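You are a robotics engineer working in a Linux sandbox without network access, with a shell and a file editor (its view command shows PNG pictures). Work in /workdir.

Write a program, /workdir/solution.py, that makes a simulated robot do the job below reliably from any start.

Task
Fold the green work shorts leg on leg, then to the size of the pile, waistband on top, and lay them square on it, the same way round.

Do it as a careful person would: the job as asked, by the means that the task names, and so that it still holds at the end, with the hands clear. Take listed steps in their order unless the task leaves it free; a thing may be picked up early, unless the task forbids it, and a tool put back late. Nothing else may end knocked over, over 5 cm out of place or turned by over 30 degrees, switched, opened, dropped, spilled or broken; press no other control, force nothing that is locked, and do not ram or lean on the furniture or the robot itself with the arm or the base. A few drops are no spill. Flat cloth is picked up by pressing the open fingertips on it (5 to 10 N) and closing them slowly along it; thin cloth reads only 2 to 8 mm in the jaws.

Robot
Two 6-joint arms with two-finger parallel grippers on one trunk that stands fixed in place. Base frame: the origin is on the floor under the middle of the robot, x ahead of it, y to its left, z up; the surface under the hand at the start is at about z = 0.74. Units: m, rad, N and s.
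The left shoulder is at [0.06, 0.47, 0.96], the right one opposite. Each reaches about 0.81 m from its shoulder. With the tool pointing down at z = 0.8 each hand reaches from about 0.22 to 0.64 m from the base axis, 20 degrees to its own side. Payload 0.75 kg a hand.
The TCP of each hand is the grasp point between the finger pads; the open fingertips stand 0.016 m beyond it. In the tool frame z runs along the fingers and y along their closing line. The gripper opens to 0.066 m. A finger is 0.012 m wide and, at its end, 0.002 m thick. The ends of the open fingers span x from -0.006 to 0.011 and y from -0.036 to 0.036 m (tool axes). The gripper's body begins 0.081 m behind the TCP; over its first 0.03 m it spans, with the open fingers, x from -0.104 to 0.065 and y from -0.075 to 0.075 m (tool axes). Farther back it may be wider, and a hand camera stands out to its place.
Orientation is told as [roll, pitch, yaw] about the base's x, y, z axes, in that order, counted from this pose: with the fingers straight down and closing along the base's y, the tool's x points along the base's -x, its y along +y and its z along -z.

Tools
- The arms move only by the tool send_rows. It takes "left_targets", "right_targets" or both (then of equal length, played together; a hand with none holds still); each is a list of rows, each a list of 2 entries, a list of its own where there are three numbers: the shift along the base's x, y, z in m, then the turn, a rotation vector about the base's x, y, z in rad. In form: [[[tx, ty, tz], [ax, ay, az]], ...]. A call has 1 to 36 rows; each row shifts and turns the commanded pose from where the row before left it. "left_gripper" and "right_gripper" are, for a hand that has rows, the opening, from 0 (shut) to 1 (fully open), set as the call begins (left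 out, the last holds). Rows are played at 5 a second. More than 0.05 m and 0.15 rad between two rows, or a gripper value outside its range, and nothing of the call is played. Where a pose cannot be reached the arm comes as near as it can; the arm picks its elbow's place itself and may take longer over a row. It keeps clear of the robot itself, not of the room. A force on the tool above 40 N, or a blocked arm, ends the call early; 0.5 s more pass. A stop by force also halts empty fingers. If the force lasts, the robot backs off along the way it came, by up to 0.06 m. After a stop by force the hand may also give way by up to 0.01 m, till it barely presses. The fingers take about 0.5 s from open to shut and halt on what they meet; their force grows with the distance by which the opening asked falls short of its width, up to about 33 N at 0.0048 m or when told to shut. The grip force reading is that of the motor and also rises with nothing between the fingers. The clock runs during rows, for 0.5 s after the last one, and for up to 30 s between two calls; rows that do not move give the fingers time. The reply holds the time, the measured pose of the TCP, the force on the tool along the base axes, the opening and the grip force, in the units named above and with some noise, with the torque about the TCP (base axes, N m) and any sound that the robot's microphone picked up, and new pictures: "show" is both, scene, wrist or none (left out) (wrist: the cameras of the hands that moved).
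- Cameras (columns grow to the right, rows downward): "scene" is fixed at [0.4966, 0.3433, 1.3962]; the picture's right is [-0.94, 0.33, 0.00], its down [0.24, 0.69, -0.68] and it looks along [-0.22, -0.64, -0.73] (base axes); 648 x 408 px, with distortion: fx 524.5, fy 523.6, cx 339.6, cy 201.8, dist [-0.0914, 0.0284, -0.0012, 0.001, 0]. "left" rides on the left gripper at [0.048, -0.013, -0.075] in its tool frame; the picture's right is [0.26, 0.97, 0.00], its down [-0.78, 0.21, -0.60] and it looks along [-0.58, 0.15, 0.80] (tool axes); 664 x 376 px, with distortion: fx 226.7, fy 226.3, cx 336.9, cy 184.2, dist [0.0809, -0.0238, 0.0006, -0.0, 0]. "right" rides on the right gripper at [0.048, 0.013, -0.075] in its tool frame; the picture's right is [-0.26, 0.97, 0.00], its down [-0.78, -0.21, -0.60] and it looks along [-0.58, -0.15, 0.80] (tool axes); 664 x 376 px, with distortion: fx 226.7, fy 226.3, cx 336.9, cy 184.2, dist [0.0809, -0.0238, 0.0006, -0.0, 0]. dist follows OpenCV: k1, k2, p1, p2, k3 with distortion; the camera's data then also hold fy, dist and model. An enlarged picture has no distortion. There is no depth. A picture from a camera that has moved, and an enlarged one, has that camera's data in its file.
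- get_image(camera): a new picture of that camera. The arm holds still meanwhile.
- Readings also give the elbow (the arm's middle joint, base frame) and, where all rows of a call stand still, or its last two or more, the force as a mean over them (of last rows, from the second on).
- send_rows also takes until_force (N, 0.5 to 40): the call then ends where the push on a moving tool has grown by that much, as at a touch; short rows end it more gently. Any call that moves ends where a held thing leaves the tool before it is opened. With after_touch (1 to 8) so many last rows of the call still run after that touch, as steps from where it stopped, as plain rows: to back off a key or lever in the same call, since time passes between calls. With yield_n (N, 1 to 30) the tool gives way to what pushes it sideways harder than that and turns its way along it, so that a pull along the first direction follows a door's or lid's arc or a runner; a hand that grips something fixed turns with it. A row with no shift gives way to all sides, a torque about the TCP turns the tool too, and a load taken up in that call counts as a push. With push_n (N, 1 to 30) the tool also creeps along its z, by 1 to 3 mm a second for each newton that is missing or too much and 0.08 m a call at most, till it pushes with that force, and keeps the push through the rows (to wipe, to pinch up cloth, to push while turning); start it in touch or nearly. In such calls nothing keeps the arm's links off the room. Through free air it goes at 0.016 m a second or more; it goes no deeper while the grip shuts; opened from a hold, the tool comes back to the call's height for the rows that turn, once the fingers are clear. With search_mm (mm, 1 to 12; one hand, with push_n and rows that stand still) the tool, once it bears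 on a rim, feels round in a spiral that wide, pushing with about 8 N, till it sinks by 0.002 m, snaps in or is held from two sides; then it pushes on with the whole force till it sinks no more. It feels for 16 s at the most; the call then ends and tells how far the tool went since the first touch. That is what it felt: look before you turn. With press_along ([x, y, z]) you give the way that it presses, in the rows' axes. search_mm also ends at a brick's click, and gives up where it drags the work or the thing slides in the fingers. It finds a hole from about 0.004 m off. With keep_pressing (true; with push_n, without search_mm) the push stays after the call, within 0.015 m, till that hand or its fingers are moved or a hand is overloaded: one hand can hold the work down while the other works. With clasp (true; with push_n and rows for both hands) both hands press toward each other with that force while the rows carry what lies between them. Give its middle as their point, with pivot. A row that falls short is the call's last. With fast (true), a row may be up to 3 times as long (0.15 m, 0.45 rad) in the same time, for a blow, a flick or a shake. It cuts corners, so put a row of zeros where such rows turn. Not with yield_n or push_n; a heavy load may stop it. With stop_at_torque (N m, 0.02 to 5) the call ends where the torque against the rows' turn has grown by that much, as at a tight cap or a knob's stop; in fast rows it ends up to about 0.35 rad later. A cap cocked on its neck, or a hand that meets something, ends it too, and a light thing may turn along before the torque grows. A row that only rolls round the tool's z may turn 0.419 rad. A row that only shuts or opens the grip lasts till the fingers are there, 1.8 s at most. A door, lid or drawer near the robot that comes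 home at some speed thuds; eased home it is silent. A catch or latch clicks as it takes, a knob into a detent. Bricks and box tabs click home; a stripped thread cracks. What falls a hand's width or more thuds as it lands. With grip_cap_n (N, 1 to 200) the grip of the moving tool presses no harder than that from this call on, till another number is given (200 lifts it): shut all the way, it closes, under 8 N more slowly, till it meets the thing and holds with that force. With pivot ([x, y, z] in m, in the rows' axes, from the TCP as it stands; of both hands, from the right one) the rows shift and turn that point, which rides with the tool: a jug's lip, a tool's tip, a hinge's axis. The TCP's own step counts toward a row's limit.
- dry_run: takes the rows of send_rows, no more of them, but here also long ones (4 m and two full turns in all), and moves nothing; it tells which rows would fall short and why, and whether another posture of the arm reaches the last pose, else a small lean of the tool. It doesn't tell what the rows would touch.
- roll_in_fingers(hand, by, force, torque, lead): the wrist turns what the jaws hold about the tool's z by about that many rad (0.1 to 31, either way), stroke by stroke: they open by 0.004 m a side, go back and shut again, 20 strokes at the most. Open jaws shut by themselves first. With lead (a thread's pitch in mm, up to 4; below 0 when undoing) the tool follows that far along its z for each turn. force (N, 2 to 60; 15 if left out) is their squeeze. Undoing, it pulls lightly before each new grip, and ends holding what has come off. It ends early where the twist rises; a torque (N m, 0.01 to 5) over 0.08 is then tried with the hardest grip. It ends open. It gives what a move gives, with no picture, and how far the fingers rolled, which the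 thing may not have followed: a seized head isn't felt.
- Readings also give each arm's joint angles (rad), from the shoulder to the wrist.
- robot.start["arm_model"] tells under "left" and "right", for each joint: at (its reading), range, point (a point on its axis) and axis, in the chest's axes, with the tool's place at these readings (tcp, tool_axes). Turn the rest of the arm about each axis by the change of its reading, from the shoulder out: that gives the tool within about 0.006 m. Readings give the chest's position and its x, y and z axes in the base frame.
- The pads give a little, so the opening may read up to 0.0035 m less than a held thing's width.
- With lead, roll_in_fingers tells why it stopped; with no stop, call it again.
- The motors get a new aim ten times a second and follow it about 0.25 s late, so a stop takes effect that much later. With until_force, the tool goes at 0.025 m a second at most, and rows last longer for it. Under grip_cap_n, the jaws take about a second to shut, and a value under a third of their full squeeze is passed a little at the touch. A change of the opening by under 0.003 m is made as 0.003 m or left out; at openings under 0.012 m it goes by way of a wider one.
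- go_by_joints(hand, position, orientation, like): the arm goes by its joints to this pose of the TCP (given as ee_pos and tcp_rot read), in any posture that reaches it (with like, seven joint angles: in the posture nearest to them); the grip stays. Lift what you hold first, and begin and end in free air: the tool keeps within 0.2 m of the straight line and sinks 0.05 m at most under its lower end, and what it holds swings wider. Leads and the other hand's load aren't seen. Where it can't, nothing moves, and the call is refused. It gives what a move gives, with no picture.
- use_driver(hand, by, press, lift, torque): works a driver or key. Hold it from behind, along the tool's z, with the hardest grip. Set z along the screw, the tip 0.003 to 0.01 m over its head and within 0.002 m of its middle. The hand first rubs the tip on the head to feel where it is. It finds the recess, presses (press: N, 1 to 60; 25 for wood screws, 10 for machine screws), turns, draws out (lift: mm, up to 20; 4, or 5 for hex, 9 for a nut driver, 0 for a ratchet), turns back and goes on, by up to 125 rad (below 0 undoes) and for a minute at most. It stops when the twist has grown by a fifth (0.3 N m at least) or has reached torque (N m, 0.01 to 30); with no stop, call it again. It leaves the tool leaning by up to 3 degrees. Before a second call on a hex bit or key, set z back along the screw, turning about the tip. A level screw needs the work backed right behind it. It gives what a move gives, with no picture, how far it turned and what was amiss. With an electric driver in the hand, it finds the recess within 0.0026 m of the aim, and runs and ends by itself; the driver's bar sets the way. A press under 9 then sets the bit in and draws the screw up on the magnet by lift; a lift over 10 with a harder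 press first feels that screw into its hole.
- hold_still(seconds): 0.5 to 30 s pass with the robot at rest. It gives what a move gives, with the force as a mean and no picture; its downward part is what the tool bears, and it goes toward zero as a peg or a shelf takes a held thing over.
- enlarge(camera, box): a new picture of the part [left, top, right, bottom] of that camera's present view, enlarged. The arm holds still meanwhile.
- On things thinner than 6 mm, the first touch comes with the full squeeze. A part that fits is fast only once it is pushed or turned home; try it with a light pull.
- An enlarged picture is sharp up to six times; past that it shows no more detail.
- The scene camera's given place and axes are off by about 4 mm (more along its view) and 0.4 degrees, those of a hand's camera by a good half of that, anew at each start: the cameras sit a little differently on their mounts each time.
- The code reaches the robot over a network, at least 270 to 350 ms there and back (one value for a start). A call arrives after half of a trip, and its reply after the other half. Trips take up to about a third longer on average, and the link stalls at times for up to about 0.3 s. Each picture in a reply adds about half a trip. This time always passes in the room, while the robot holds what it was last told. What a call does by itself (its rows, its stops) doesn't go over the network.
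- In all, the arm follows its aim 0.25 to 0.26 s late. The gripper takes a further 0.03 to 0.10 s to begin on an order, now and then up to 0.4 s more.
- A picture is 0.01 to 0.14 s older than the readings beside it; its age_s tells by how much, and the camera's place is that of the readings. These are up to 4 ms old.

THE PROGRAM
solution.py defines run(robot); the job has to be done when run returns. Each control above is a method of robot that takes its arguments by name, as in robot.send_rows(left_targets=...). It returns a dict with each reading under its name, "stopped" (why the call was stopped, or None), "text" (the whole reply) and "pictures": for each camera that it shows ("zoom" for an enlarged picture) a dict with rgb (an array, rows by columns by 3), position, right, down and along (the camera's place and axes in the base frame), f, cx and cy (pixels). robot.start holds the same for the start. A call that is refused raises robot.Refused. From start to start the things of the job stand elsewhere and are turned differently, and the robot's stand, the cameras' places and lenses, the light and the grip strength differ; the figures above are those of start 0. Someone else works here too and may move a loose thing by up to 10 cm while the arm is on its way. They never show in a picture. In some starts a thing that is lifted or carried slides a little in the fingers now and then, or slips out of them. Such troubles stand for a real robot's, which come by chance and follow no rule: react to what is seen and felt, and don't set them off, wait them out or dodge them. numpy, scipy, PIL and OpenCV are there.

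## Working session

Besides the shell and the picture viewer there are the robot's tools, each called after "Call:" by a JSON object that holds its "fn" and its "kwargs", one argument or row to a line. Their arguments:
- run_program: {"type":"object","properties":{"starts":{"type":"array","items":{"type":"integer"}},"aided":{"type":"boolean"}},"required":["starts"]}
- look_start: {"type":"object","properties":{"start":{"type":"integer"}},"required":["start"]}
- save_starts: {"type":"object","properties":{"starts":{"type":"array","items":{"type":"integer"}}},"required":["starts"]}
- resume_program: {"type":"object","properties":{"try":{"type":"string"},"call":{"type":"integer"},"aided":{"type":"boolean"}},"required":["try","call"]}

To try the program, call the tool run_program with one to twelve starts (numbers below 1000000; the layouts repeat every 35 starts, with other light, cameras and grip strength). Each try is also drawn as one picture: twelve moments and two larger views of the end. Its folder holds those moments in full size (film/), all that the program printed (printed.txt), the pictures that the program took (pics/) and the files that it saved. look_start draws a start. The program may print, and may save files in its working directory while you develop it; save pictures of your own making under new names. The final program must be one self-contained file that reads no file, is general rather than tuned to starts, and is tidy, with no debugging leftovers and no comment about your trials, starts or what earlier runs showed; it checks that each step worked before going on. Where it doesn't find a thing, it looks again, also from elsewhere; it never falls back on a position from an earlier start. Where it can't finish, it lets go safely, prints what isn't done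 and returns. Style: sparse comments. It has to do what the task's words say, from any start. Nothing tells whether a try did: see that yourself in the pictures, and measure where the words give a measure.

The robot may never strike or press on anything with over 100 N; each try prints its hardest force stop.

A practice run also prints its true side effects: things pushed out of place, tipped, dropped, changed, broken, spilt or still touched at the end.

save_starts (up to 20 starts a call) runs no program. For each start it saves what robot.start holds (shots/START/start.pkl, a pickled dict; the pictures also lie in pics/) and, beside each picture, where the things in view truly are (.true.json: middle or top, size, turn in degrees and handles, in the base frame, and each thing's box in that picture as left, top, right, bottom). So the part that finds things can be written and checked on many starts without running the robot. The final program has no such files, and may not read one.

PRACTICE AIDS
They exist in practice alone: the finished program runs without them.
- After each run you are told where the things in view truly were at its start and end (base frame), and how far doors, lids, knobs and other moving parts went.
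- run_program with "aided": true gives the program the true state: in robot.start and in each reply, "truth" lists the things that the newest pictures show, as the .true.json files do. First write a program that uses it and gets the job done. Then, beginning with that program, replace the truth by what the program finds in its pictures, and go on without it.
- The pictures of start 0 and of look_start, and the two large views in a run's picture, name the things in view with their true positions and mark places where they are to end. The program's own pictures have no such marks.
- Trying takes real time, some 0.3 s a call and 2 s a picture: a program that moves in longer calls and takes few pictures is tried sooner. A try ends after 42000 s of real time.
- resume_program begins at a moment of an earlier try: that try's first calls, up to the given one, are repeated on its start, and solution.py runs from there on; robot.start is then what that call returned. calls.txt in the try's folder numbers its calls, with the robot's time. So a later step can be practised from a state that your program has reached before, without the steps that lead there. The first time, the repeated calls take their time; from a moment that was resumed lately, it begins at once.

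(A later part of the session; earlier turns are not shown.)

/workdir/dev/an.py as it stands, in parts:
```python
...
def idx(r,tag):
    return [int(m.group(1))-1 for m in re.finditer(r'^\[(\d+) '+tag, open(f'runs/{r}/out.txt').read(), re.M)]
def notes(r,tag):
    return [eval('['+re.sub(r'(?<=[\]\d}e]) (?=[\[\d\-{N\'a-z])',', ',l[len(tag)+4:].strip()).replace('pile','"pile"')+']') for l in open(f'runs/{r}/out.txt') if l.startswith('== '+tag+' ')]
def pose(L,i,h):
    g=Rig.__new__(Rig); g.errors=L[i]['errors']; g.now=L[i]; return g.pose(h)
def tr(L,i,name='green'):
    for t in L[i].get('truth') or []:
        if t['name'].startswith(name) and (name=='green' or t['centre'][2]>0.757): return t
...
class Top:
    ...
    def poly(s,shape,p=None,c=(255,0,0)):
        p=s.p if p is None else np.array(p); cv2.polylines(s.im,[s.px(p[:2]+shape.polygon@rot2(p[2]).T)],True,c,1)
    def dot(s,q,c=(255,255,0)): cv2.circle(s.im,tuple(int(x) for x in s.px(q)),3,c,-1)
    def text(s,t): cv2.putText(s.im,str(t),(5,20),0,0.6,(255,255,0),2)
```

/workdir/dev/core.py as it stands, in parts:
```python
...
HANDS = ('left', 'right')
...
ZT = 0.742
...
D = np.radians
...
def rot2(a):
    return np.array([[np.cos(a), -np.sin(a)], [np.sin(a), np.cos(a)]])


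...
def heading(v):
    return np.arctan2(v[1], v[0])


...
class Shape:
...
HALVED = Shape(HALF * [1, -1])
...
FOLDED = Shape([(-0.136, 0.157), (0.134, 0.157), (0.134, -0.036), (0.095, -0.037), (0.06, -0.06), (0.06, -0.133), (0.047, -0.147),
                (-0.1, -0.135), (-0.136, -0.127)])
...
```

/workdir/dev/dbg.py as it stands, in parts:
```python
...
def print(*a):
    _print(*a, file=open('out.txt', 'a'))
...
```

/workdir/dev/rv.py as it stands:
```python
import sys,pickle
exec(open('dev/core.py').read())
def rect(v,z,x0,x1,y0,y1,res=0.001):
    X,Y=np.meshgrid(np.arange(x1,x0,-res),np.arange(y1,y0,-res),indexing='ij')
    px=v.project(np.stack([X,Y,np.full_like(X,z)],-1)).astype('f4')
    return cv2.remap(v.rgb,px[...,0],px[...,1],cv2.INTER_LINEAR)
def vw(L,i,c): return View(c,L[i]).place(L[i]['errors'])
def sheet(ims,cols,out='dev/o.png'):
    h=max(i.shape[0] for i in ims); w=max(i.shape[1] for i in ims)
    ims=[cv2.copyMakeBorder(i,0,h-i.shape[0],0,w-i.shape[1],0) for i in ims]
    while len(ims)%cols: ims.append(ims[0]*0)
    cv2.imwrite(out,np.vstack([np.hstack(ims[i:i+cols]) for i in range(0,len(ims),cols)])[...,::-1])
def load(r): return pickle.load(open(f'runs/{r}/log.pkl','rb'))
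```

View /workdir/dev/o.png

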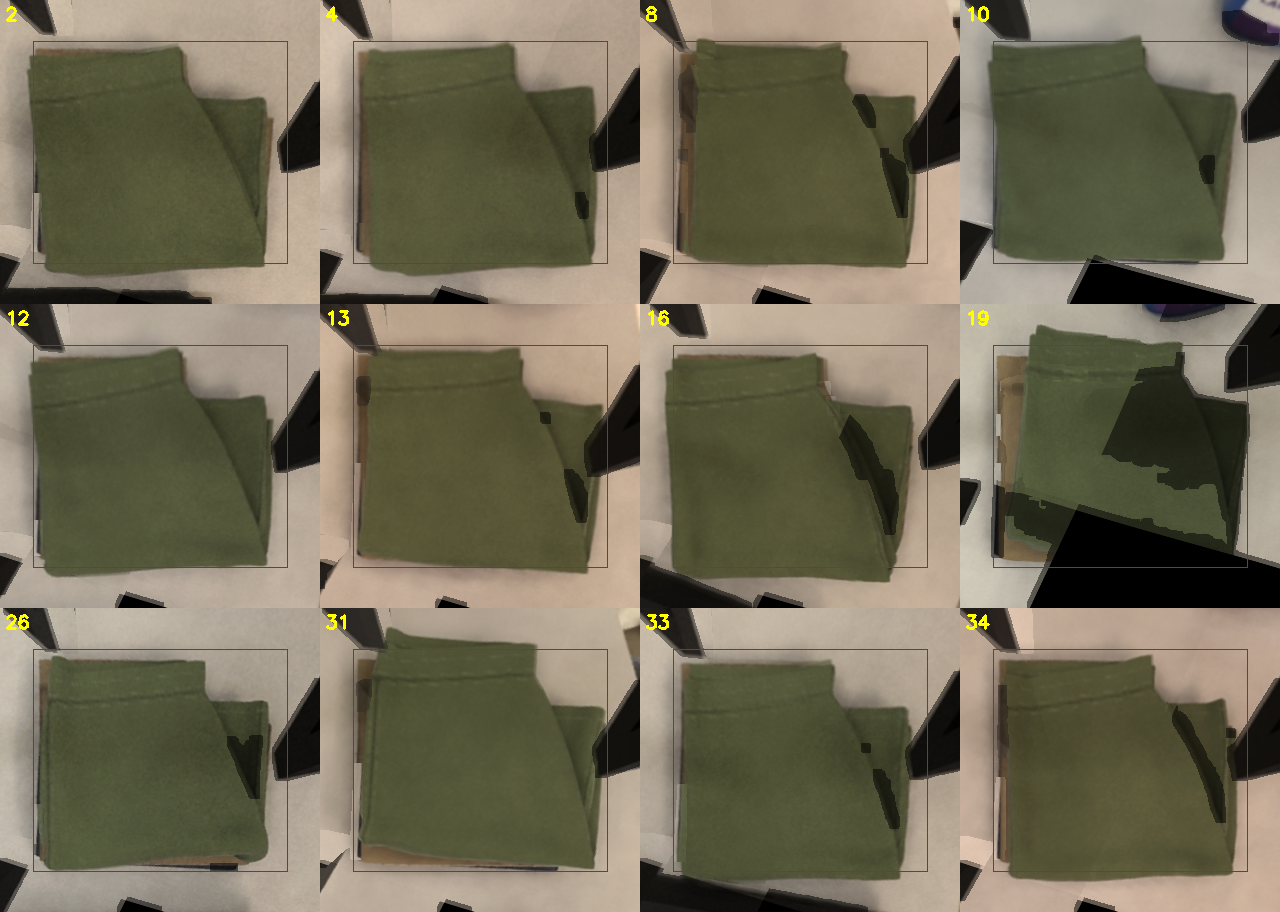

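```bash
cd /workdir; python3 /tmp/h1.py 019 | cut -c1-230; grep -n "WIDTH\|^LEAD\|LENGTH" runs/019_start0/*.py 2>/dev/null | head; ls runs/019_start0; python3 - <<'E'
import sys
exec(open('dev/an.py').read())
L=load('021_start2'); t=tr(L,len(L)-1); print(t); print([tr(L,i,'folded') for i in range(len(L)) if tr(L,i,'folded')][-1])
E
```

```text
0 bare [[0.02, 0.0]] pred [289, 10] pk [283, 293] hitch [-117, -93] | end [272, 298] [3, 2] -2.7 | true [281, 304] w/f/s/o [12, -9, -13, 1] top 0.808 
5 bare [[0.03, 0.0]] pred [292, 8] pk [279, 295] hitch [-115, -90] | end [274, 298] [0, 6] -1.7 | true [283, 295] w/f/s/o [10, -5, -13, -9] top 0.814 
15 bare [[0.0, 0.0]] pred [282, 13] pk [275, 299] hitch [-114, -93] | end [274, 294] [0, 0] -2.9 | true [278, 302] w/f/s/o [7, -6, -15, 0] top 0.81 
22 bare [[0.06, 0.03]] pred [290, 9] pk [278, 293] hitch [-110, -93] | end [274, 292] [0, 1] -0.4 | true [273, 296] w/f/s/o [6, -10, -20, -1] top 0.809 
23 bare [[0.02, 0.01]] pred [287, 11] pk [280, 299] hitch [-115, -93] | end [275, 294] [-5, 6] 2.0 | true [275, 308] w/f/s/o [1, -3, -6, -3] top 0.808 
24 bare [[0.05, 0.07]] pred [291, 8] pk [272, 296] hitch [-111, -91] | end [269, 293] [-3, 6] 0.4 | true [266, 305] w/f/s/o [-4, -8, -9, -3] top 0.806 
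25 bare [[0.0, 0.0]] pred [296, 5] pk [286, 311] hitch [-115, -94] | end [279, 301] [8, 9] 2.6 | true [284, 311] w/f/s/o [16, -10, 1, -8] top 0.81 
27 bare [[0.0, 0.07]] pred [289, 10] pk [273, 290] hitch [-106, -94] | end [269, 290] [3, 5] -0.9 | true [263, 294] w/f/s/o [3, -18, -14, -8] top 0.809 
29 bare [[0.0, 0.01]] pred [288, 10] pk [272, 303] hitch [-117, -87] | end [276, 294] [-4, 9] 3.0 | true [272, 303] w/f/s/o [1, -7, -3, -11] top 0.808 
30 bare [[0.05, 0.02]] pred [284, 12] pk [286, 303] hitch [-106, -94] | end [270, 293] [13, 2] -0.3 | true [283, 305] w/f/s/o [18, -13, -14, 1] top 0.811 
32 bare [[0.01, 0.0]] pred [280, 15] pk [277, 307] hitch [-119, -92] | end [283, 297] [5, 5] 0.4 | true [277, 295] w/f/s/o [10, -11, -21, -1] top 0.812 
34 [[0.48, 0.01]] Not done: folding the shorts and laying them on the pile (the spread shorts could not be made out).
mean [276, 302, 7, -9, -12, -4, 0] sd [7, 5, 6, 4, 6, 4, 2]
866:    slant = np.clip((WIDTH - width) / 1.8, 0, 0.02)
867:    s = 0.48 + waist[0] - LENGTH
1045:LENGTH, WIDTH = 0.264, 0.306
1047:LEAD = 0.009, -0.005, D(-1.5)
calls.txt
film
film.png
log.pkl
notes.pkl
out.txt
pics
printed.txt
solution.py
{'name': 'green work shorts', 'centre': [0.338, -0.517, 0.782], 'corners': [[0.236, -0.671, 0.778], [0.435, -0.664, 0.783], [0.479, -0.376, 0.785], [0.214, -0.406, 0.777]], 'top_z': 0.813, 'own_corners': [[0.435, -0.664, 0.783], [0.41, -0.672, 0.773], [0.492, -0.558, 0.794], [0.491, -0.559, 0.774]], 'lies_open': 0.3, 'neck': [0.477, -0.381, 0.778]}
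{'name': 'folded work shorts', 'centre': [0.363, -0.537, 0.764], 'size': [0.317, 0.278, 0.016], 'yaw': -89.0, 'tilt': 0, 'foot_top_z': [0.756, 0.772]}
```

```bash
cd /workdir; for b in 019 021; do for d in runs/${b}_*; do echo ${d#runs/} $(grep -h "== line" $d/out.txt | tail -1| cut -c9-) $(grep -h "== span" $d/out.txt| tail -1); done; done
```

```text
019_start0 [[-0.0016, 0.0558], [-0.0211, 0.0192], [-0.0158, 0.0591], [-0.0016, 0.0061], [-0.0034, -0.0159]] 0.2886 0.0097 == span 0.391 0.4267
019_start15 [[-0.0093, 0.0539], [-0.0157, 0.0722], [-0.0086, 0.0584], [-0.0177, -0.0235], [-0.0121, -0.0843]] 0.282 0.0133 == span 0.3858 0.4264
019_start22 [[-0.0012, 0.058], [-0.0214, 0.0665], [-0.0149, 0.0683], [-0.0017, 0.0094], [-0.0034, -0.0434]] 0.2898 0.009 == span 0.3898 0.4256
019_start23 [[-0.0009, 0.0932], [-0.0232, 0.0949], [-0.0146, 0.0728], [-0.0055, 0.0045], [0.0007, -0.0359]] 0.2869 0.0106 == span 0.397 0.428
019_start24 [[-0.004, 0.0466], [-0.0181, 0.025], [-0.0137, 0.0587], [-0.0046, -0.0391], [-0.0024, -0.0379]] 0.2914 0.0081 == span 0.373 0.4273
019_start25 [[-0.0015, 0.1106], [-0.0128, 0.0451], [-0.008, 0.0538], [0.0003, 0.0273], [0.0003, -0.014]] 0.2964 0.0053 == span 0.3877 0.4291
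019_start27 [[-0.0002, 0.0437], [-0.0179, 0.0882], [-0.0137, 0.0447], [-0.008, -0.0619], [-0.0035, -0.0305]] 0.2889 0.0095 == span 0.3918 0.4279
019_start29 [[-0.0014, 0.0289], [-0.0125, -0.0476], [-0.0084, 0.0705], [-0.0129, -0.0228], [-0.0089, -0.079]] 0.2878 0.0101 == span 0.3973 0.4277
019_start30 [[-0.0012, 0.0339], [-0.0186, 0.0809], [-0.0144, 0.0414], [-0.006, 0.0138], [-0.0047, -0.0801]] 0.284 0.0122 == span 0.3904 0.4278
019_start32 [[-0.0068, 0.083], [-0.0275, 0.1517], [-0.02, 0.0292], [-0.0029, 0.0278], [-0.0014, -0.0353]] 0.2796 0.0147 == span 0.3978 0.4289
019_start34
019_start5 [[-0.003, 0.0383], [-0.0174, 0.0934], [-0.0089, 0.0572], [-0.005, 0.0041], [-0.0042, -0.0289]] 0.2923 0.0076 == span 0.3929 0.4271
021_start10 [[-0.001, 0.0464], [-0.0166, 0.0964], [-0.0132, 0.0349], [-0.0025, 0.0107], [-0.0052, -0.058]] 0.2885 0.0125 == span 0.3984 0.427
021_start12 [[-0.0019, 0.0164], [-0.0225, 0.0585], [-0.0178, 0.0418], [-0.004, -0.0214], [-0.0022, -0.0693]] 0.2854 0.0142 == span 0.3959 0.4293
021_start13 [[-0.0001, 0.0816], [-0.0199, 0.0405], [-0.011, 0.1113], [-0.0028, -0.0257], [-0.0008, -0.007]] 0.298 0.0072 == span 0.3937 0.4228
021_start16 [[-0.0028, 0.068], [-0.0231, 0.1435], [-0.0147, 0.068], [-0.0032, 0.0161], [-0.0029, -0.0557]] 0.2879 0.0128 == span 0.3977 0.4279
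021_start19 [[0.0, 0.0361], [-0.0145, -0.0444], [-0.0097, 0.0776], [-0.0073, -0.0006], [-0.0102, 0.0075]] 0.2907 0.0113 == span 0.3979 0.4254
021_start2 [[-0.0032, 0.0746], [-0.02, 0.0937], [-0.0127, 0.0824], [-0.0027, 0.0457], [-0.006, -0.0355]] 0.2889 0.0123 == span 0.3934 0.4271
021_start26 [[-0.0057, 0.0487], [-0.0119, 0.0015], [-0.0079, 0.0632], [-0.009, -0.023], [-0.0071, -0.0365]] 0.2917 0.0107 == span 0.4031 0.4286
021_start31 [[-0.0071, -0.0062], [-0.0104, 0.0977], [-0.0061, -0.0013], [-0.0048, 0.0019], [-0.0028, -0.0817]] 0.2918 0.0107 == span 0.4033 0.4279
021_start33 [[-0.0005, 0.0446], [-0.0135, 0.125], [-0.0089, 0.0269], [-0.0084, 0.0068], [-0.0082, -0.0154]] 0.2868 0.0134 == span 0.3974 0.4295
021_start34 [[0.0016, 0.0793], [-0.0156, 0.089], [-0.0089, 0.0735], [-0.0072, -0.0579], [-0.0016, -0.0212]] 0.296 0.0084 == span 0.3968 0.4264
021_start4 [[-0.0045, 0.0739], [-0.0204, 0.044], [-0.0165, 0.0647], [-0.0028, -0.0072], [-0.0028, -0.0066]] 0.2881 0.0127 == span 0.3933 0.4279
021_start8 [[-0.0021, 0.0776], [-0.0182, 0.0925], [-0.0129, 0.0502], [-0.0069, -0.0481], [-0.0032, -0.0391]] 0.29 0.0116 == span 0.3984 0.4283
```

```bash
cd /workdir; cat > /tmp/k1.py <<'E'
exec(open('dev/an.py').read())
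import glob
mm=lambda x:np.round(1000*np.array(x)).astype(int).tolist()
for b in sys.argv[1:]:
  rows=[]
  for d in sorted(glob.glob(f'runs/{b}_start*'),key=lambda d:int(d.split('start')[1])):
    r=d[5:]
    try: L=load(r); NN=pickle.load(open(d+'/notes.pkl','rb'))
    except Exception as e: continue
    N={a[0]:(i,a) for i,a in NN}
    if 'end' not in N or 'package' not in N: continue
    ih=N['halved'][0]-1; ip=N['package'][0]-1
    ph=np.array(N['halved'][1][1]); 
    A,B=np.array(N['across'][1][1]),np.array(N['across'][1][2])
    e=(A-B)/np.linalg.norm(A-B); n=np.array([e[1],-e[0]])
    t=tr(L,ih)
    f=lambda q:np.c_[(np.array(q)[:,:2]-B)@n,(np.array(q)[:,:2]-B)@e]
    H=f(t['own_corners']+[t['neck']])
    # ideal: reflect waist part
    ideal=H.copy(); ideal[:2,0]*=-1
    out=[r[4:],'sl',mm(N['line'][1][3]) if 'line' in N else '', 'ideal hem',mm(ideal[:2]),'neck',mm(ideal[4]),'w',mm(ideal[4,1]-ideal[:2,1].min())]
    row=[ideal[4,1]-ideal[:2,1].min()]
    for i in (ip,len(L)-1):
        t=tr(L,i)
        if i==ip:
            l,rr=pose(L,idx(r,'play<lay')[-1],'left')[0][:2],pose(L,idx(r,'play<lay')[-1],'right')[0][:2]
            e2=(l-rr)/np.linalg.norm(l-rr); n2=np.array([e2[1],-e2[0]])
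            P=np.array(t['own_corners']+[t['neck']])[:,:2]-rr; P=np.c_[P@n2,P@e2]
            out+=['| pk hem',mm(P[:2]),'neck',mm(P[4]),'w',mm(P[4,1]-P[:2,1].min())]; row+=[P[:2,1].min()-ideal[:2,1].min(),P[4,1]-ideal[4,1],P[4,1]-P[:2,1].min()]
        P=np.array(t['own_corners']+[t['neck']])[:,:2]
        dd=np.linalg.norm(P[:2]-P[4],axis=1); out+=['d',mm(dd)]; row+=list(dd)
    print(*out); rows.append(row)
  print('mean',mm(np.mean(rows,0)),'sd',mm(np.std(rows,0)))
E
python3 /tmp/k1.py 019 021
```

```text
start0 sl 10 ideal hem [[218, -54], [202, -67]] neck [245, 249] w 315 | pk hem [[180, -44], [142, -59]] neck [234, 239] w 298 d [288, 312] d [286, 303]
start5 sl 8 ideal hem [[211, -59], [209, -59]] neck [255, 251] w 310 | pk hem [[164, -54], [138, -55]] neck [237, 229] w 284 d [293, 301] d [291, 288]
start15 sl 13 ideal hem [[199, -60], [203, -61]] neck [253, 259] w 320 | pk hem [[163, -55], [122, -35]] neck [238, 244] w 299 d [308, 302] d [307, 308]
start22 sl 9 ideal hem [[213, -53], [197, -66]] neck [255, 249] w 315 | pk hem [[187, -45], [146, -60]] neck [244, 231] w 291 d [281, 307] d [284, 297]
start23 sl 11 ideal hem [[218, -10], [188, -73]] neck [242, 256] w 329 | pk hem [[179, -48], [123, -64]] neck [222, 245] w 309 d [295, 324] d [292, 314]
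start24 sl 8 ideal hem [[208, -40], [197, -65]] neck [263, 247] w 312 | pk hem [[185, -45], [159, -61]] neck [242, 241] w 302 d [291, 314] d [293, 311]
start25 sl 5 ideal hem [[216, -39], [191, -67]] neck [246, 257] w 324 | pk hem [[179, -34], [139, -54]] neck [229, 264] w 318 d [302, 330] d [301, 325]
start27 sl 10 ideal hem [[219, -21], [205, -66]] neck [253, 246] w 312 | pk hem [[180, -41], [149, -58]] neck [233, 235] w 293 d [281, 305] d [279, 298]
start29 sl 10 ideal hem [[205, -52], [210, -63]] neck [252, 256] w 320 | pk hem [[163, -57], [150, -67]] neck [228, 244] w 311 d [308, 321] d [306, 312]
start30 sl 12 ideal hem [[210, -58], [196, -70]] neck [256, 248] w 318 | pk hem [[183, -45], [128, -66]] neck [234, 251] w 317 d [300, 334] d [298, 316]
start32 sl 15 ideal hem [[190, -57], [198, -66]] neck [253, 253] w 318 | pk hem [[168, -59], [126, -35]] neck [241, 242] w 301 d [310, 299] d [307, 307]
mean [317, 6, -10, 302, 296, 314, 295, 307] sd [5, 4, 8, 10, 10, 12, 9, 10]
start2 sl 12 ideal hem [[209, -58], [197, -71]] neck [250, 253] w 324 | pk hem [[187, -31], [150, -45]] neck [230, 254] w 298 d [288, 309] d [286, 299]
start4 sl 13 ideal hem [[210, -54], [194, -66]] neck [252, 247] w 313 | pk hem [[193, -36], [151, -46]] neck [239, 244] w 289 d [283, 302] d [281, 288]
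start8 sl 12 ideal hem [[212, -22], [193, -67]] neck [251, 250] w 317 | pk hem [[191, -36], [157, -52]] neck [244, 235] w 287 d [276, 300] d [277, 293]
start10 sl 12 ideal hem [[217, -55], [201, -73]] neck [245, 254] w 327 | pk hem [[182, -38], [148, -51]] neck [220, 254] w 305 d [295, 313] d [294, 303]
start12 sl 14 ideal hem [[214, -60], [200, -69]] neck [252, 250] w 319 | pk hem [[188, -41], [155, -59]] neck [231, 247] w 305 d [290, 314] d [291, 310]
start13 sl 7 ideal hem [[219, -19], [200, -66]] neck [247, 256] w 322 | pk hem [[185, -36], [151, -50]] neck [226, 251] w 300 d [290, 310] d [290, 306]
start16 sl 13 ideal hem [[205, -62], [200, -61]] neck [250, 255] w 317 | pk hem [[184, -41], [135, -50]] neck [227, 261] w 311 d [305, 324] d [297, 312]
start19 sl 11 ideal hem [[217, -55], [204, -68]] neck [248, 252] w 319 | pk hem [[173, -42], [138, -52]] neck [243, 232] w 284 d [283, 303] d [276, 289]
start26 sl 11 ideal hem [[203, -50], [198, -68]] neck [256, 258] w 326 | pk hem [[183, -29], [147, -58]] neck [231, 252] w 310 d [285, 321] d [269, 278]
start31 sl 11 ideal hem [[199, -53], [200, -66]] neck [253, 253] w 319 | pk hem [[171, -27], [150, -46]] neck [240, 247] w 293 d [282, 307] d [283, 299]
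start33 sl 13 ideal hem [[212, -58], [198, -73]] neck [248, 253] w 327 | pk hem [[189, -36], [156, -51]] neck [234, 237] w 288 d [276, 299] d [276, 293]
start34 sl 8 ideal hem [[218, -27], [198, -67]] neck [251, 252] w 319 | pk hem [[193, -23], [152, -50]] neck [236, 246] w 295 d [272, 307] d [270, 300]
mean [321, 17, -6, 297, 285, 309, 283, 298] sd [4, 5, 7, 9, 9, 8, 9, 9]
```

```bash
cd /workdir; diff runs/019_start0/solution.py runs/021_start2/solution.py | cut -c1-200
```

```text
602c602
< SPREAD_OUT = Thing('spread shorts', FLAT, 'rim', (ZT - 0.002, ZT + 0.002), 0.35, BOTH)
---
> SPREAD_OUT = Thing('spread shorts', FLAT, 'rim', (ZT - 0.002, ZT + 0.002), 0.27, BOTH)
673,674c673,674
< def slide(rig, start, end):
<     """Slides the spread shorts from one pose to another under both hands."""
---
> def slide(rig, start, end, level):
>     """Slides the spread shorts from one pose to another under both hands, which press about that far up from the hems."""
685c685
<     off = np.linalg.norm((spots[:, None] + spots) / 2 - [0.23, 0], axis=2)
---
>     off = np.linalg.norm((spots[:, None] + spots) / 2 - [level, 0], axis=2)
696c696
<     return spots['right'][0] > 0.205 and all(rig.strain(h, *rig.spot(h, xy, seat[2]), 0.015) < 0.004 for h, xy in spots.items())
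---
>     return spots['right'][0] > 0.205 and all(rig.strain(h, *rig.spot(h, xy, seat[2]), 0.015) < 0.008 for h, xy in spots.items())
701c701
<     for _ in range(3):
---
>     for _ in range(2):
704c704,708
<         slide(rig, seat, goal)
---
>         if seat[0] < 0.205:
>             ahead = np.array([0.235, (seat[1] + goal[1]) / 2, seat[2]])
>             slide(rig, seat, ahead, 0.34)
>             seat = ahead
>         slide(rig, seat, goal, 0.23)
712,723c716,719
<     """Pushes the legs together; the expected pose of the gap between their hems."""
<     corners = {h: loc(legs[h], -0.002, 0.034 * k) for h, k in SIDE.items()}
<     middle, across = (corners['left'] + corners['right']) / 2, u(seat[2] + np.pi / 2)
<     if (corners['left'] - corners['right']) @ across > 0.015:
<         paths = {}
<         for h, k in SIDE.items():
<             start = loc(legs[h], 0.11, 0.168 * k)
<             paths[h] = [rig.lean(h, at(p, ZT), ori(seat[2]), 0.02) for p in (start, start + middle - corners[h] - k * 0.013 * across)]
<         rig.stroke(paths, 0.015)
<         middle = middle + 0.014 * u(seat[2])
<     angle = (legs['left'][2] + legs['right'][2]) / 2
<     return np.r_[middle + 0.015 * u(angle), angle]
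---
>     """Draws each leg straight, then pushes the two together; the expected pose of the gap between their hems."""
>     ways = {h: (loc(legs[h], 0.11, 0.168 * k), loc(seat, 0.116, 0.17 * k), loc(seat, 0.118, 0.121 * k)) for h, k in SIDE.items()}
>     rig.stroke({h: [rig.lean(h, at(p, ZT), ori(seat[2]), 0.02) for p in way] for h, way in ways.items()}, 0.015)
>     return np.r_[loc(seat, 0.037), seat[2]]
737,744d732
< def bare_beside(rig, side):
<     """The share of bare table that shows beside a fingertip of the right hand."""
<     view, (tip, R) = rig.view('right'), rig.pose('right')
<     strip = np.array([(x, side * y, 0) for x in np.arange(0.005, 0.0095, 0.001) for y in np.arange(0.005, 0.04, 0.001)])
<     px = view.project(tip + strip @ R.T)
<     return np.mean((view.sample(view.green, px) == 0) & (view.sample(view.light, px) > 3.4))
< 
< 
759a748
>     place = np.r_[tip[:2], seat[2]]
761,762c750,751
<     def aside(s, l, z):
<         return rig.lean('right', at(loc(np.r_[tip[:2], seat[2]], s, l), ZT + z), R)
---
>     def along(s, z):
>         return rig.lean('right', at(loc(place, s), ZT + z), R)
764,770c753,760
<     bare = []
<     for side, shift in ((-1, 0.05), (1, -0.03)):
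<         rig.move({'right': aside(0.025, shift, 0.115)}, show='wrist')
<         bare.append(bare_beside(rig, side))
<     note('hems', rig.width('right'), bare, tip[:2] - (left + right) / 2)
<     if rig.holds('right') and max(bare) < 0.25:
<         rig.move({'right': aside(0.01, 0, 0.1)})
---
>     # A leg that was missed stays where its corner lay.
>     rig.move({'right': along(0.05, 0.08)}, show='wrist')
>     view = rig.view('right')
>     corners = [loc(place, np.arange(0, 0.012, 0.002)[:, None], k * np.arange(0.012, 0.04, 0.002)) for k in SIDE.values()]
>     stayed = [view.sample(view.green, view.project(at(corner, ZT))).mean() for corner in corners]
>     note('hems', rig.width('right'), stayed, tip[:2] - (left + right) / 2)
>     if rig.holds('right') and max(stayed) < 0.5:
>         rig.move({'right': along(0.01, 0.1)})
772,773c762,763
<     rig.move({'right': [aside(0, 0, 0.09), aside(-0.015, 0, 0.025)]})
<     rig.press({'right': aside(-0.01, 0, 0.002)}, 3)
---
>     rig.move({'right': along(-0.012, 0.02)})
>     rig.press({'right': along(-0.008, 0.002)}, 3)
1045c1035
< LENGTH, WIDTH = 0.264, 0.306
---
> LENGTH, WIDTH = 0.263, 0.311
1047c1037
< LEAD = 0.009, -0.005, D(-1.5)
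---
> LEAD = 0.002, -0.002, D(-1.5)
```

```bash
cd /workdir; cat > /tmp/k2.py <<'E'
exec(open('dev/an.py').read())
ims=[]
for r in sys.argv[1:]:
    L=load(r); NN=pickle.load(open(f'runs/{r}/notes.pkl','rb')); N={a[0]:(i,a) for i,a in NN}
    ih=N['halved'][0]-1
    P=[tr(L,i,'folded') for i in range(len(L)) if tr(L,i,'folded')][-1]
    tp=np.r_[P['centre'][:2],D(P['yaw']+90)]; pile=np.array(N['halved'][1][5]); print(r,((pile[:2]-tp[:2])@rot2(tp[2])*1000).round(),np.degrees(pile[2]-tp[2]).round(1))
    R=Shape([(-.139,-.1585),(.139,-.1585),(.139,.1585),(-.139,.1585)])
    ie=[i for i in range(len(L)) if 'right' in L[i]['pictures']][-2]
    for i,z in ((ih-1,0.77),(ie,0.78)):
        T=Top([vw(L,i,'right')],pile,z,-0.18,0.18,-0.2,0.2,0.0009)
        T.im=np.clip(T.im*(170/np.percentile(T.im[...,1],85)),0,255).astype('u1')
        T.poly(R); T.poly(FOLDED,c=(0,0,255))
        if i==ie:
            t=tr(L,len(L)-1)
            for q in t['corners']: T.dot(pile[:2]+((np.array(q[:2])-tp[:2])@rot2(tp[2]))@rot2(pile[2]).T)
            for q in t['own_corners']+[t['neck']]: T.dot(pile[:2]+((np.array(q[:2])-tp[:2])@rot2(tp[2]))@rot2(pile[2]).T,(255,0,255))
        ims.append(T.im)
sheet(ims,2)
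E
python3 /tmp/k2.py 021_start2 019_start23
```

```text
021_start2 [ 0. -5.] -0.3
019_start23 [ 2. -3.] 0.2
```

View /workdir/dev/o.png

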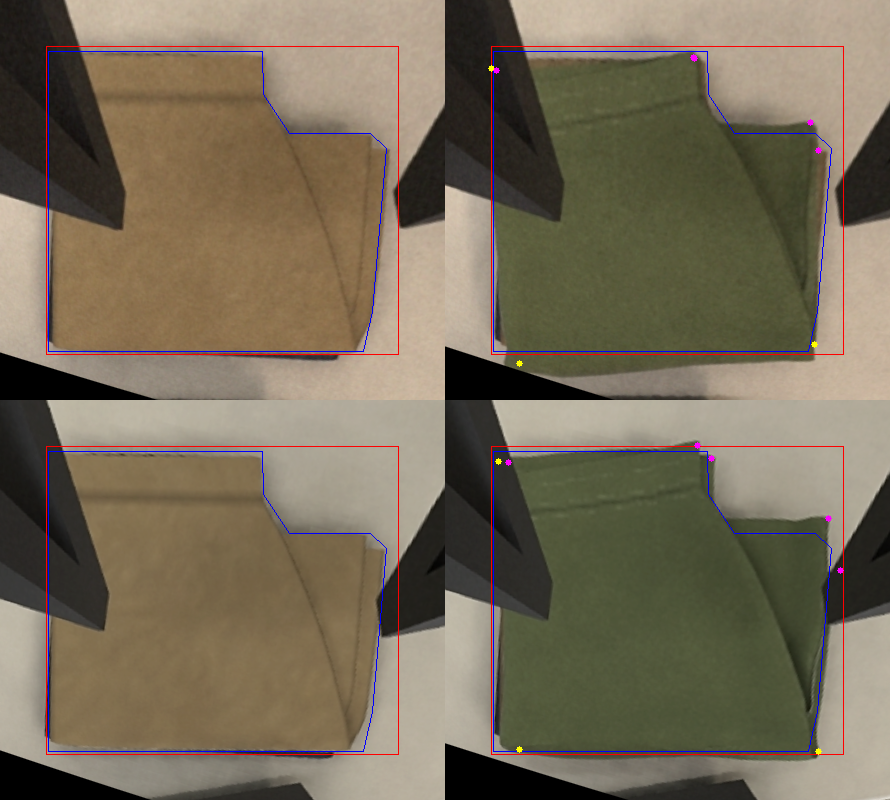

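```bash
cd /workdir; cat > /tmp/k3.py <<'E'
exec(open('dev/an.py').read())
ims=[]
for r in sys.argv[1:]:
    r=r.replace('_','_start')
    L=load(r); NN=pickle.load(open(f'runs/{r}/notes.pkl','rb')); N={a[0]:(i,a) for i,a in NN}
    ih=N['halved'][0]-1; ip=N['package'][0]-1
    A,B=np.array(N['across'][1][1]),np.array(N['across'][1][2])
    ph=np.array(N['halved'][1][1])
    T=Top([vw(L,i,c) for i in (ih-2,ih-1,ih) for c in ('left',)]+[vw(L,ih-2,'right')],ph,0.75,-0.04,0.52,-0.35,0.05,0.0015)
    T.im=np.clip(T.im*(170/np.percentile(T.im[...,1],85)),0,255).astype('u1')
    T.poly(HALVED); T.dot(A); T.dot(B); T.text(r)
    k=idx(r,'stay<pinch')[-1]
    for h in HANDS: T.dot(pose(L,k,h)[0],(0,255,255))
    for q in tr(L,ih)['own_corners']: T.dot(q,(255,0,255))
    a=T.im
    pk=np.array(N['package'][1][1])
    T=Top([vw(L,i,'left') for i in (ip-1,ip)],pk,0.76,-0.2,0.2,-0.2,0.2,0.0015)
    T.im=np.clip(T.im*(170/np.percentile(T.im[...,1],85)),0,255).astype('u1')
    T.poly(FOLDED)
    for q in tr(L,ip)['own_corners']: T.dot(q,(255,0,255))
    ims.append(np.vstack([a,T.im[:,:a.shape[1]]]))
sheet(ims,5)
E
python3 /tmp/k3.py 019_0 019_22 019_24 019_29 019_30 021_2 021_4 021_8 021_33 021_34
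```

```text
(no output)
```

View /workdir/dev/o.png

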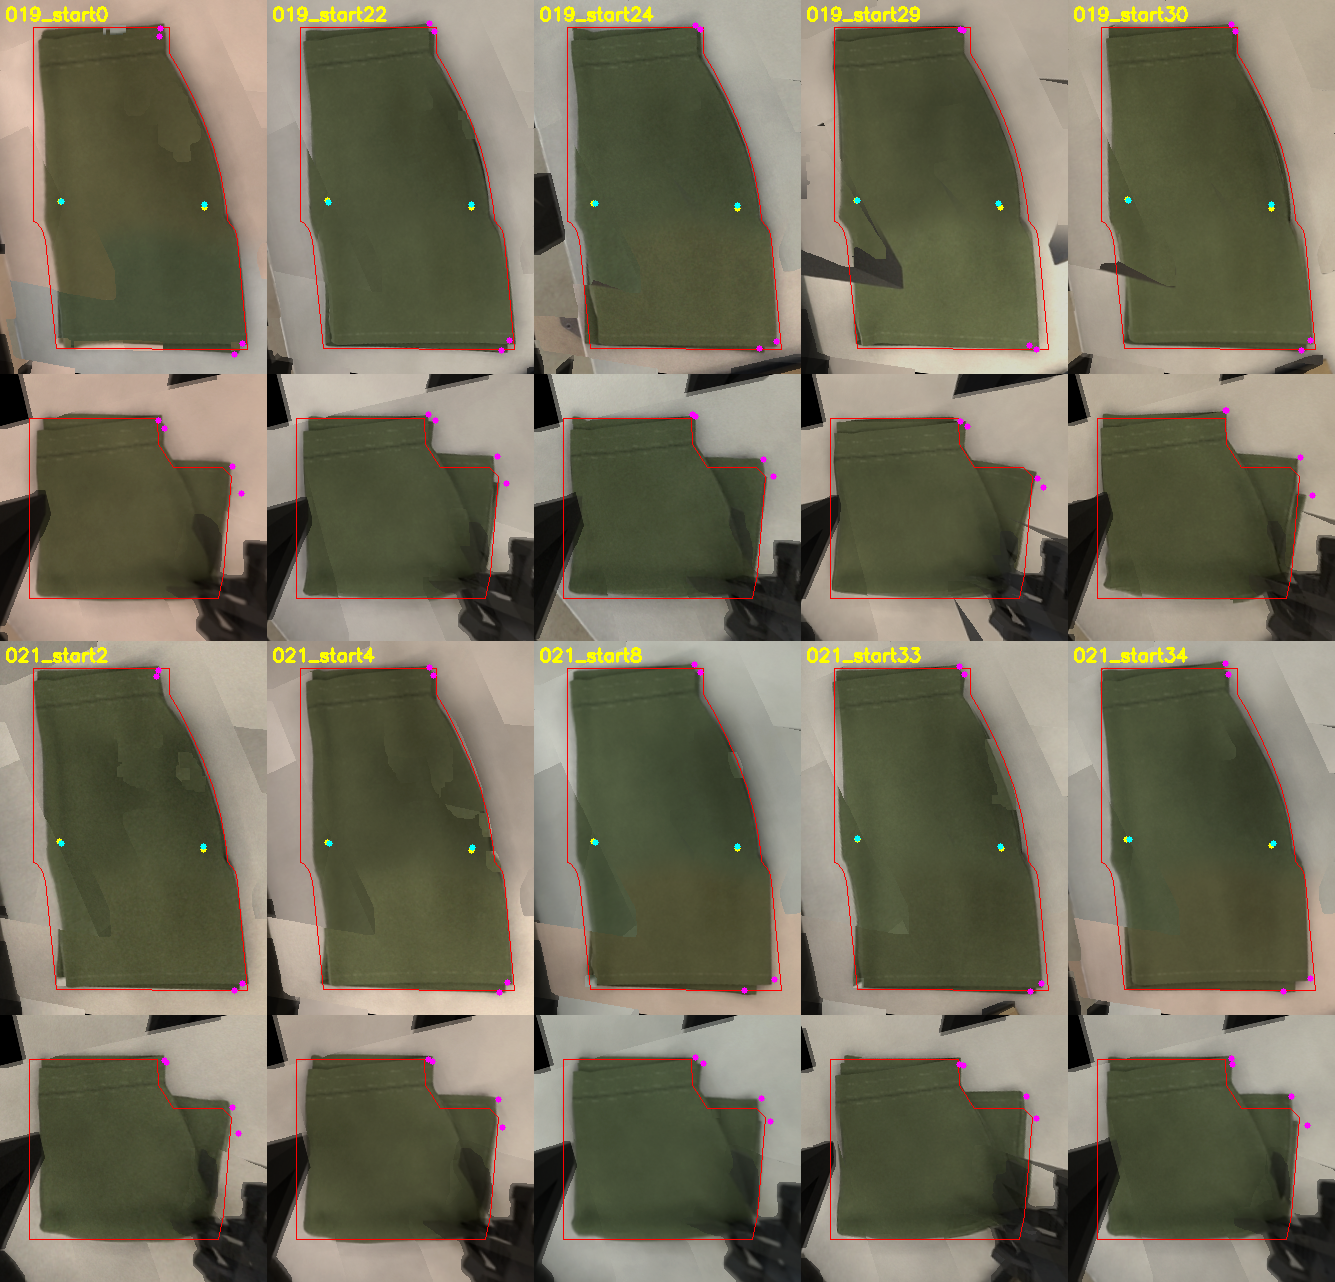

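```bash
cd /workdir; cat > /tmp/k4.py <<'E'
exec(open('dev/an.py').read())
import glob
mm=lambda x:np.round(1000*np.array(x)).astype(int).tolist()
for b in sys.argv[1:]:
  rows=[]
  for d in sorted(glob.glob(f'runs/{b}_start*'),key=lambda d:int(d.split('start')[1])):
    r=d[5:]
    L=load(r); NN=pickle.load(open(d+'/notes.pkl','rb'))
    N={a[0]:(i,a) for i,a in NN}
    if 'package' not in N: continue
    ih=N['halved'][0]-1; ip=N['package'][0]-1
    ph=np.array(N['halved'][1][1]); 
    lay=[i for i in idx(r,'play<lay') if i<ip][-1]; lift=[i for i in idx(r,'play<lift') if i<ip][-1]; k=lift-1
    f=lambda q:(np.array(q)[...,:2]-ph[:2])@rot2(ph[2])
    t=tr(L,ih)
    l,rr=pose(L,lay,'left')[0],pose(L,lay,'right')[0]
    e2=(l-rr)[:2]/np.linalg.norm((l-rr)[:2]); n2=np.array([e2[1],-e2[0]])
    P=np.array(tr(L,ip)['own_corners'])[:2,:2]-rr[:2]; P=np.c_[P@n2,P@e2]
    row=np.r_[ph[:2],np.degrees(ph[2])/1000,f(pose(L,k,'left')[0]),f(pose(L,k,'right')[0]),L[lift]['left_width']*10,L[lift]['right_width']*10,np.linalg.norm(l-rr),l[2]-ZT,rr[2]-ZT,np.degrees(heading(rr-l))/1000,P.ravel()]
    th=tr(L,lift)
    l,rr=pose(L,lift,'left')[0],pose(L,lift,'right')[0]
    e2=(l-rr)[:2]/np.linalg.norm((l-rr)[:2]); n2=np.array([e2[1],-e2[0]])
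    Q=np.array(th['own_corners'][:2]+[th['neck']])-rr; Q=np.c_[Q[:,:2]@n2,Q[:,:2]@e2,Q[:,2]]
    print(r[4:],mm(row),mm(Q),mm(l[2]-rr[2])); rows.append(np.r_[row,Q.ravel()])
  print('mean',mm(np.mean(rows,0)))
E
python3 /tmp/k4.py 019 021
```

```text
start0 [202, -184, 78, 218, -42, 213, -256, 50, 78, 211, 24, 17, -41, 180, -44, 142, -59] [[-1, -37, -197], [-34, -45, -173], [27, 260, -204]] 25
start5 [198, -191, 77, 212, -40, 214, -254, 76, 68, 211, 25, 19, -41, 164, -54, 138, -55] [[12, -45, -189], [-27, -39, -181], [18, 251, -212]] 20
start15 [205, -187, 76, 213, -33, 203, -249, 61, 65, 214, 21, 14, -40, 163, -55, 122, -35] [[-11, -43, -180], [-55, -35, -169], [30, 263, -195]] 25
start22 [201, -190, 78, 217, -42, 214, -257, 70, 67, 210, 20, 16, -40, 187, -45, 146, -60] [[-16, -25, -202], [-39, -42, -177], [32, 260, -200]] 22
start23 [196, -183, 76, 220, -45, 216, -258, 67, 79, 211, 25, 18, -42, 179, -48, 123, -64] [[32, -31, -207], [-6, -54, -171], [14, 263, -209]] 21
start24 [201, -191, 77, 215, -42, 213, -254, 78, 73, 206, 22, 13, -40, 185, -45, 159, -61] [[-17, -16, -198], [-35, -31, -182], [26, 268, -196]] 28
start25 [200, -184, 74, 217, -35, 212, -257, 70, 59, 219, 23, 14, -40, 179, -34, 139, -54] [[-2, -23, -199], [-41, -39, -170], [21, 289, -188]] 27
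start27 [205, -190, 78, 221, -41, 218, -251, 65, 65, 203, 24, 22, -41, 180, -41, 149, -58] [[-6, -12, -207], [-35, -40, -186], [20, 261, -200]] 26
start29 [200, -190, 76, 221, -34, 215, -246, 68, 68, 210, 18, 16, -40, 163, -57, 150, -67] [[2, -49, -187], [-33, -54, -181], [25, 255, -207]] 17
start30 [209, -196, 79, 220, -40, 214, -254, 66, 59, 210, 24, 22, -42, 183, -45, 128, -66] [[0, -31, -203], [-33, -53, -172], [32, 268, -200]] 19
start32 [190, -190, 77, 213, -46, 206, -260, 47, 75, 209, 21, 15, -42, 168, -59, 126, -35] [[-2, -57, -188], [-36, -51, -180], [37, 259, -199]] 6
mean [201, -189, 77, 217, -40, 213, -254, 65, 69, 210, 22, 17, -41, 176, -48, 138, -56, -1, -34, -196, -34, -44, -176, 26, 263, -201]
start2 [208, -187, 78, 217, -41, 212, -254, 73, 68, 212, 24, 18, -42, 187, -31, 150, -45] [[-18, -12, -203], [-30, -30, -187], [22, 271, -196]] 28
start4 [204, -191, 78, 217, -43, 211, -257, 82, 78, 214, 26, 16, -41, 193, -36, 151, -46] [[22, -35, -201], [-12, -45, -181], [27, 256, -210]] 21
start8 [202, -188, 77, 218, -41, 212, -255, 64, 68, 211, 17, 13, -41, 191, -36, 157, -52] [[2, -21, -199], [-18, -42, -178], [28, 263, -198]] 28
start10 [210, -169, 79, 221, -38, 215, -253, 61, 65, 216, 19, 19, -40, 182, -38, 148, -51] [[-26, -25, -206], [-47, -36, -186], [15, 262, -200]] 21
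start12 [203, -187, 77, 220, -42, 211, -259, 63, 67, 215, 20, 14, -40, 188, -41, 155, -59] [[-17, -24, -201], [-35, -36, -184], [23, 270, -200]] 25
start13 [197, -183, 77, 220, -43, 219, -258, 75, 78, 215, 22, 16, -42, 185, -36, 151, -50] [[0, -30, -205], [-28, -44, -181], [10, 265, -204]] 22
start16 [198, -187, 77, 218, -45, 213, -259, 67, 48, 213, 25, 18, -42, 184, -41, 135, -50] [[-12, -24, -205], [-49, -17, -174], [1, 275, -206]] 22
start19 [212, -170, 78, 220, -36, 219, -248, 65, 66, 212, 26, 21, -41, 173, -42, 138, -52] [[-3, -30, -204], [-34, -47, -179], [23, 260, -208]] 21
start26 [210, -189, 77, 217, -35, 211, -250, 65, 65, 211, 24, 19, -42, 183, -29, 147, -58] [[11, -18, -207], [-29, -43, -182], [15, 268, -205]] 22
start31 [210, -184, 76, 213, -35, 208, -254, 48, 70, 211, 23, 20, -42, 171, -27, 150, -46] [[-8, -34, -191], [-47, -45, -180], [28, 270, -208]] 24
start33 [207, -176, 77, 225, -34, 212, -249, 62, 65, 214, 24, 18, -40, 189, -36, 156, -51] [[-6, -26, -206], [-38, -29, -182], [28, 258, -206]] 22
start34 [200, -185, 77, 222, -41, 217, -257, 50, 65, 214, 24, 18, -42, 193, -23, 152, -50] [[-2, -17, -206], [-21, -45, -180], [27, 267, -203]] 26
mean [205, -183, 77, 219, -40, 213, -254, 65, 67, 213, 23, 18, -41, 185, -35, 149, -51, -5, -25, -203, -32, -38, -181, 21, 265, -204]
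```

```bash
cd /workdir; ls runs | sed 's/_start.*//' | sort | uniq -c | tr '\n' ' '; echo; for b in 016 017 018; do d=$(ls -d runs/${b}_* | head -1); echo $d; grep -E "^\[" $d/out.txt | sed 's/ t=.*//' | tr '\n' ' ' | cut -c1-1500; echo; done
```

```text
      1 002       1 004       3 006       4 007       2 008       4 009      12 010      12 011       1 012       1 013      12 014      12 015      12 016      12 017      12 018      12 019      12 020      12 021 
runs/016_start0
[1 look<survey] [2 look<survey] [3 hover<stroke] [4 press<stroke] [5 stroke<slide] [6 rise<stroke] [7 look<find_flat] [8 hover<stroke] [9 press<stroke] [10 stroke<close_legs] [11 rise<stroke] [12 take_hems<run] [13 hover<take_hems] [14 press<pinch] [15 pinch<take_hems] [16 pinch<take_hems] [17 stay<pinch] [18 take_hems<run] [19 hover<fold_legs] [20 press<pinch] [21 pinch<fold_legs] [22 stay<pinch] [23 play<fold_legs] [24 play<fold_legs] [25 stay<fold_legs] [26 rise<fold_legs] [27 look<find_halved] [28 look<find_halved] [29 look<find_halved] [30 fold_across<run] [31 hover<fold_across] [32 press<pinch] [33 pinch<fold_across] [34 stay<pinch] [35 play<fold_across] [36 play<fold_across] [37 stay<fold_across] [38 rise<fold_across] [39 look<find_package] [40 look<find_package] [41 lay_on_pile<run] [42 lay_on_pile<run] [43 lay_on_pile<run] [44 lay_on_pile<run] [45 stay<lay_on_pile] [46 rise<lay_on_pile] [47 look<lay_on_pile] [48 look<lay_on_pile] 

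runs/017_start0
[1 look<survey] [2 look<survey] [3 hover<stroke] [4 press<stroke] [5 stroke<slide] [6 rise<stroke] [7 look<find_flat] [8 hover<stroke] [9 press<stroke] [10 stroke<close_legs] [11 rise<stroke] [12 take_hems<run] [13 hover<take_hems] [14 hover<take_hems] [15 press<pinch] [16 stay<pinch] [17 take_hems<run] [18 take_hems<run] [19 take_hems<run] [20 press<take_hems] [21 stay<take_hems] [22 rise<take_hems] [23 look<find_flat] [24 take_hems<run] [25 hover<take_hems] [26 hover<take_hems] [27 press<pinch] [28 pinch<grasp] [29 stay<pinch] [30 take_hems<run] [31 take_hems<run] [32 hover<fold_legs] [33 press<pinch] [34 pinch<grasp] [35 stay<pinch] [36 play<fold_legs] [37 play<fold_legs] [38 stay<fold_legs] [39 rise<fold_legs] [40 look<find_halved] [41 look<find_halved] [42 look<find_halved] [43 fold_across<run] [44 hover<fold_across] [45 press<pinch] [46 pinch<grasp] [47 stay<pinch] [48 play<fold_across] [49 play<fold_across] [50 stay<fold_across] [51 rise<fold_across] [52 look<find_package] [53 look<find_package] [54 lay_on_pile<run] [55 lay_on_pile<run] [56 lay_on_pile<run] [57 lay_on_pile<run] [58 stay<lay_on_pile] [59 rise<lay_on_pile] [60 look<lay_on_pile] [61 look<lay_on_pile] 

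runs/018_start10
[1 look<run] [2 hover<stroke] [3 press<stroke] [4 stroke<slide] [5 rise<stroke] [6 look<find_flat] [7 hover<stroke] [8 press<stroke] [9 stroke<close_legs] [10 rise<stroke] [11 run<<module>] [12 hover<run] [13 hover<run] [14 press<run] [15 run<<module>] [16 stay<run] [17 run<<module>] [18 run<<module>] [19 run<<module>] [20 run<<module>] [21 run<<module>] 
```

```bash
cd /workdir; cat > /tmp/k5.py <<'E'
exec(open('dev/an.py').read())
import glob
mm=lambda x:np.round(1000*np.array(x)).astype(int).tolist()
for b in sys.argv[1:]:
  rows=[]
  for d in sorted(glob.glob(f'runs/{b}_start*'),key=lambda d:int(d.split('start')[1])):
    r=d[5:]
    try: L=load(r)
    except Exception: continue
    ii=idx(r,'play<fold_across') or idx(r,'play<l')[2:]
    if len(ii)<2: continue
    lift,lay=ii[-2:]
    ih=idx(r,'look<find_halved')[-1]; ip=(idx(r,'look<find_package') or idx(r,'look<lay_on_pile'))[0]
    def frame(i,t):
        l,rr=pose(L,i,'left')[0],pose(L,i,'right')[0]
        e2=(l-rr)[:2]/np.linalg.norm((l-rr)[:2]); n2=np.array([e2[1],-e2[0]])
        Q=np.array(t['own_corners'][:2]+[t['neck']])-rr
        return np.c_[Q[:,:2]@n2,Q[:,:2]@e2,Q[:,2]]
    try: H=frame(lift-1,tr(L,ih)); Q=frame(lift,tr(L,lift)); P=frame(lay,tr(L,ip))
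    except Exception as e: print(r,e); continue
    row=np.r_[H[:,:2].ravel(),Q[:,1:].ravel(),P[:,:2].ravel()]
    print(r[4:],mm(H[:,:2]),mm(Q[:,1:]),mm(P[:,:2]),'w',mm(P[2,1]-P[:2,1].min())); rows.append(row)
  print('mean',b,mm(np.mean(rows,0)))
E
python3 /tmp/k5.py 015 016 017; python3 /tmp/k5.py 019 021 | grep mean
```

```text
mean 015 -9223372036854775808
start0 [[-219, -24], [-217, -46], [269, 235]] [[-18, -199], [-45, -178], [246, -197]] [[183, -17], [155, -42], [242, 241]] w 283
start10 [[-217, -36], [-226, -41], [269, 224]] [[-44, -187], [-51, -189], [247, -203]] [[167, -40], [157, -46], [241, 235]] w 281
start17 [[-216, -32], [-215, -47], [275, 238]] [[-30, -193], [-41, -178], [271, -188]] [[169, -43], [148, -49], [232, 246]] w 295
start19 [[-232, -7], [-220, -44], [269, 231]] [[-1, -200], [-43, -182], [265, -189]] [[166, -9], [159, -47], [243, 233]] w 280
start26 [[-222, -8], [-208, -46], [276, 226]] [[-23, -201], [-39, -176], [259, -194]] [[191, -32], [155, -50], [253, 234]] w 284
start28 [[-220, -24], [-222, -36], [275, 225]] [[-46, -175], [-51, -172], [249, -191]] [[153, -46], [132, -64], [254, 228]] w 291
start31 [[-209, -30], [-219, -51], [263, 236]] [[-41, -189], [-61, -182], [254, -193]] [[169, -39], [156, -58], [242, 238]] w 295
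mean 016 [-219, -23, -218, -45, 271, 231, -29, -192, -47, -180, 256, -194, 171, -32, 152, -51, 244, 236]
start0 [[-205, -28], [-184, -13], [272, 231]] [[125, -198], [-1, -153], [253, -190]] [[63, 142], [138, -6], [253, 233]] w 239
start6 [[-193, -52], [-200, -37], [272, 246]] [[-44, -182], [-45, -171], [273, -202]] [[164, -48], [140, -52], [247, 253]] w 304
start7 [[-205, -40], [-204, -44], [272, 236]] [[-18, -196], [-9, -176], [262, -196]] [[177, -34], [146, -43], [245, 237]] w 280
start9 [[-209, -47], [-212, -45], [271, 218]] [[-41, -196], [-32, -185], [250, -196]] [[167, -48], [154, -47], [253, 222]] w 270
start11 [[-205, -17], [-197, -47], [282, 222]] [[-26, -187], [-46, -164], [243, -195]] [[181, -26], [142, -51], [256, 220]] w 270
start13 [[-205, -46], [-205, -44], [274, 235]] [[-31, -193], [-24, -183], [267, -196]] [[177, -41], [156, -33], [242, 245]] w 285
start14 [[-192, -58], [-200, -55], [271, 242]] [[-28, -194], [-29, -183], [263, -194]] [[179, -32], [158, -43], [256, 235]] w 278
start15 [[-193, -52], [-229, 50], [273, 236]] [[-58, -170], [42, -200], [241, -200]] [[157, -54], [142, 45], [249, 231]] w 285
start18 [[-199, -52], [-212, -40], [273, 225]] [[-37, -183], [-25, -172], [255, -193]] [[171, -48], [143, -50], [242, 238]] w 288
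start19 [[-218, 9], [-197, -53], [265, 236]] [[7, -196], [-41, -167], [264, -196]] [[185, -27], [134, -56], [248, 234]] w 289
start33 [[-207, -41], [-207, -35], [274, 222]] [[-50, -179], [-36, -165], [233, -208]] [[160, -49], [135, -46], [253, 217]] w 267
mean 017 [-203, -38, -204, -33, 273, 232, -18, -189, -22, -174, 255, -197, 162, -24, 144, -35, 250, 233]
mean 019 [-215, -41, -206, -61, 254, 245, -34, -196, -44, -176, 263, -201, 176, -48, 139, -56, 235, 243]
mean 021 [-217, -42, -205, -62, 252, 247, -25, -203, -38, -181, 265, -204, 185, -35, 149, -50, 233, 247]
numpy/_core/fromnumeric.py:3860: RuntimeWarning: Mean of empty slice.
  return _methods._mean(a, axis=axis, dtype=dtype,
numpy/_core/_methods.py:144: RuntimeWarning: invalid value encountered in scalar divide
  ret = ret.dtype.type(ret / rcount)
/tmp/k5.py:3: RuntimeWarning: invalid value encountered in cast
  mm=lambda x:np.round(1000*np.array(x)).astype(int).tolist()
```

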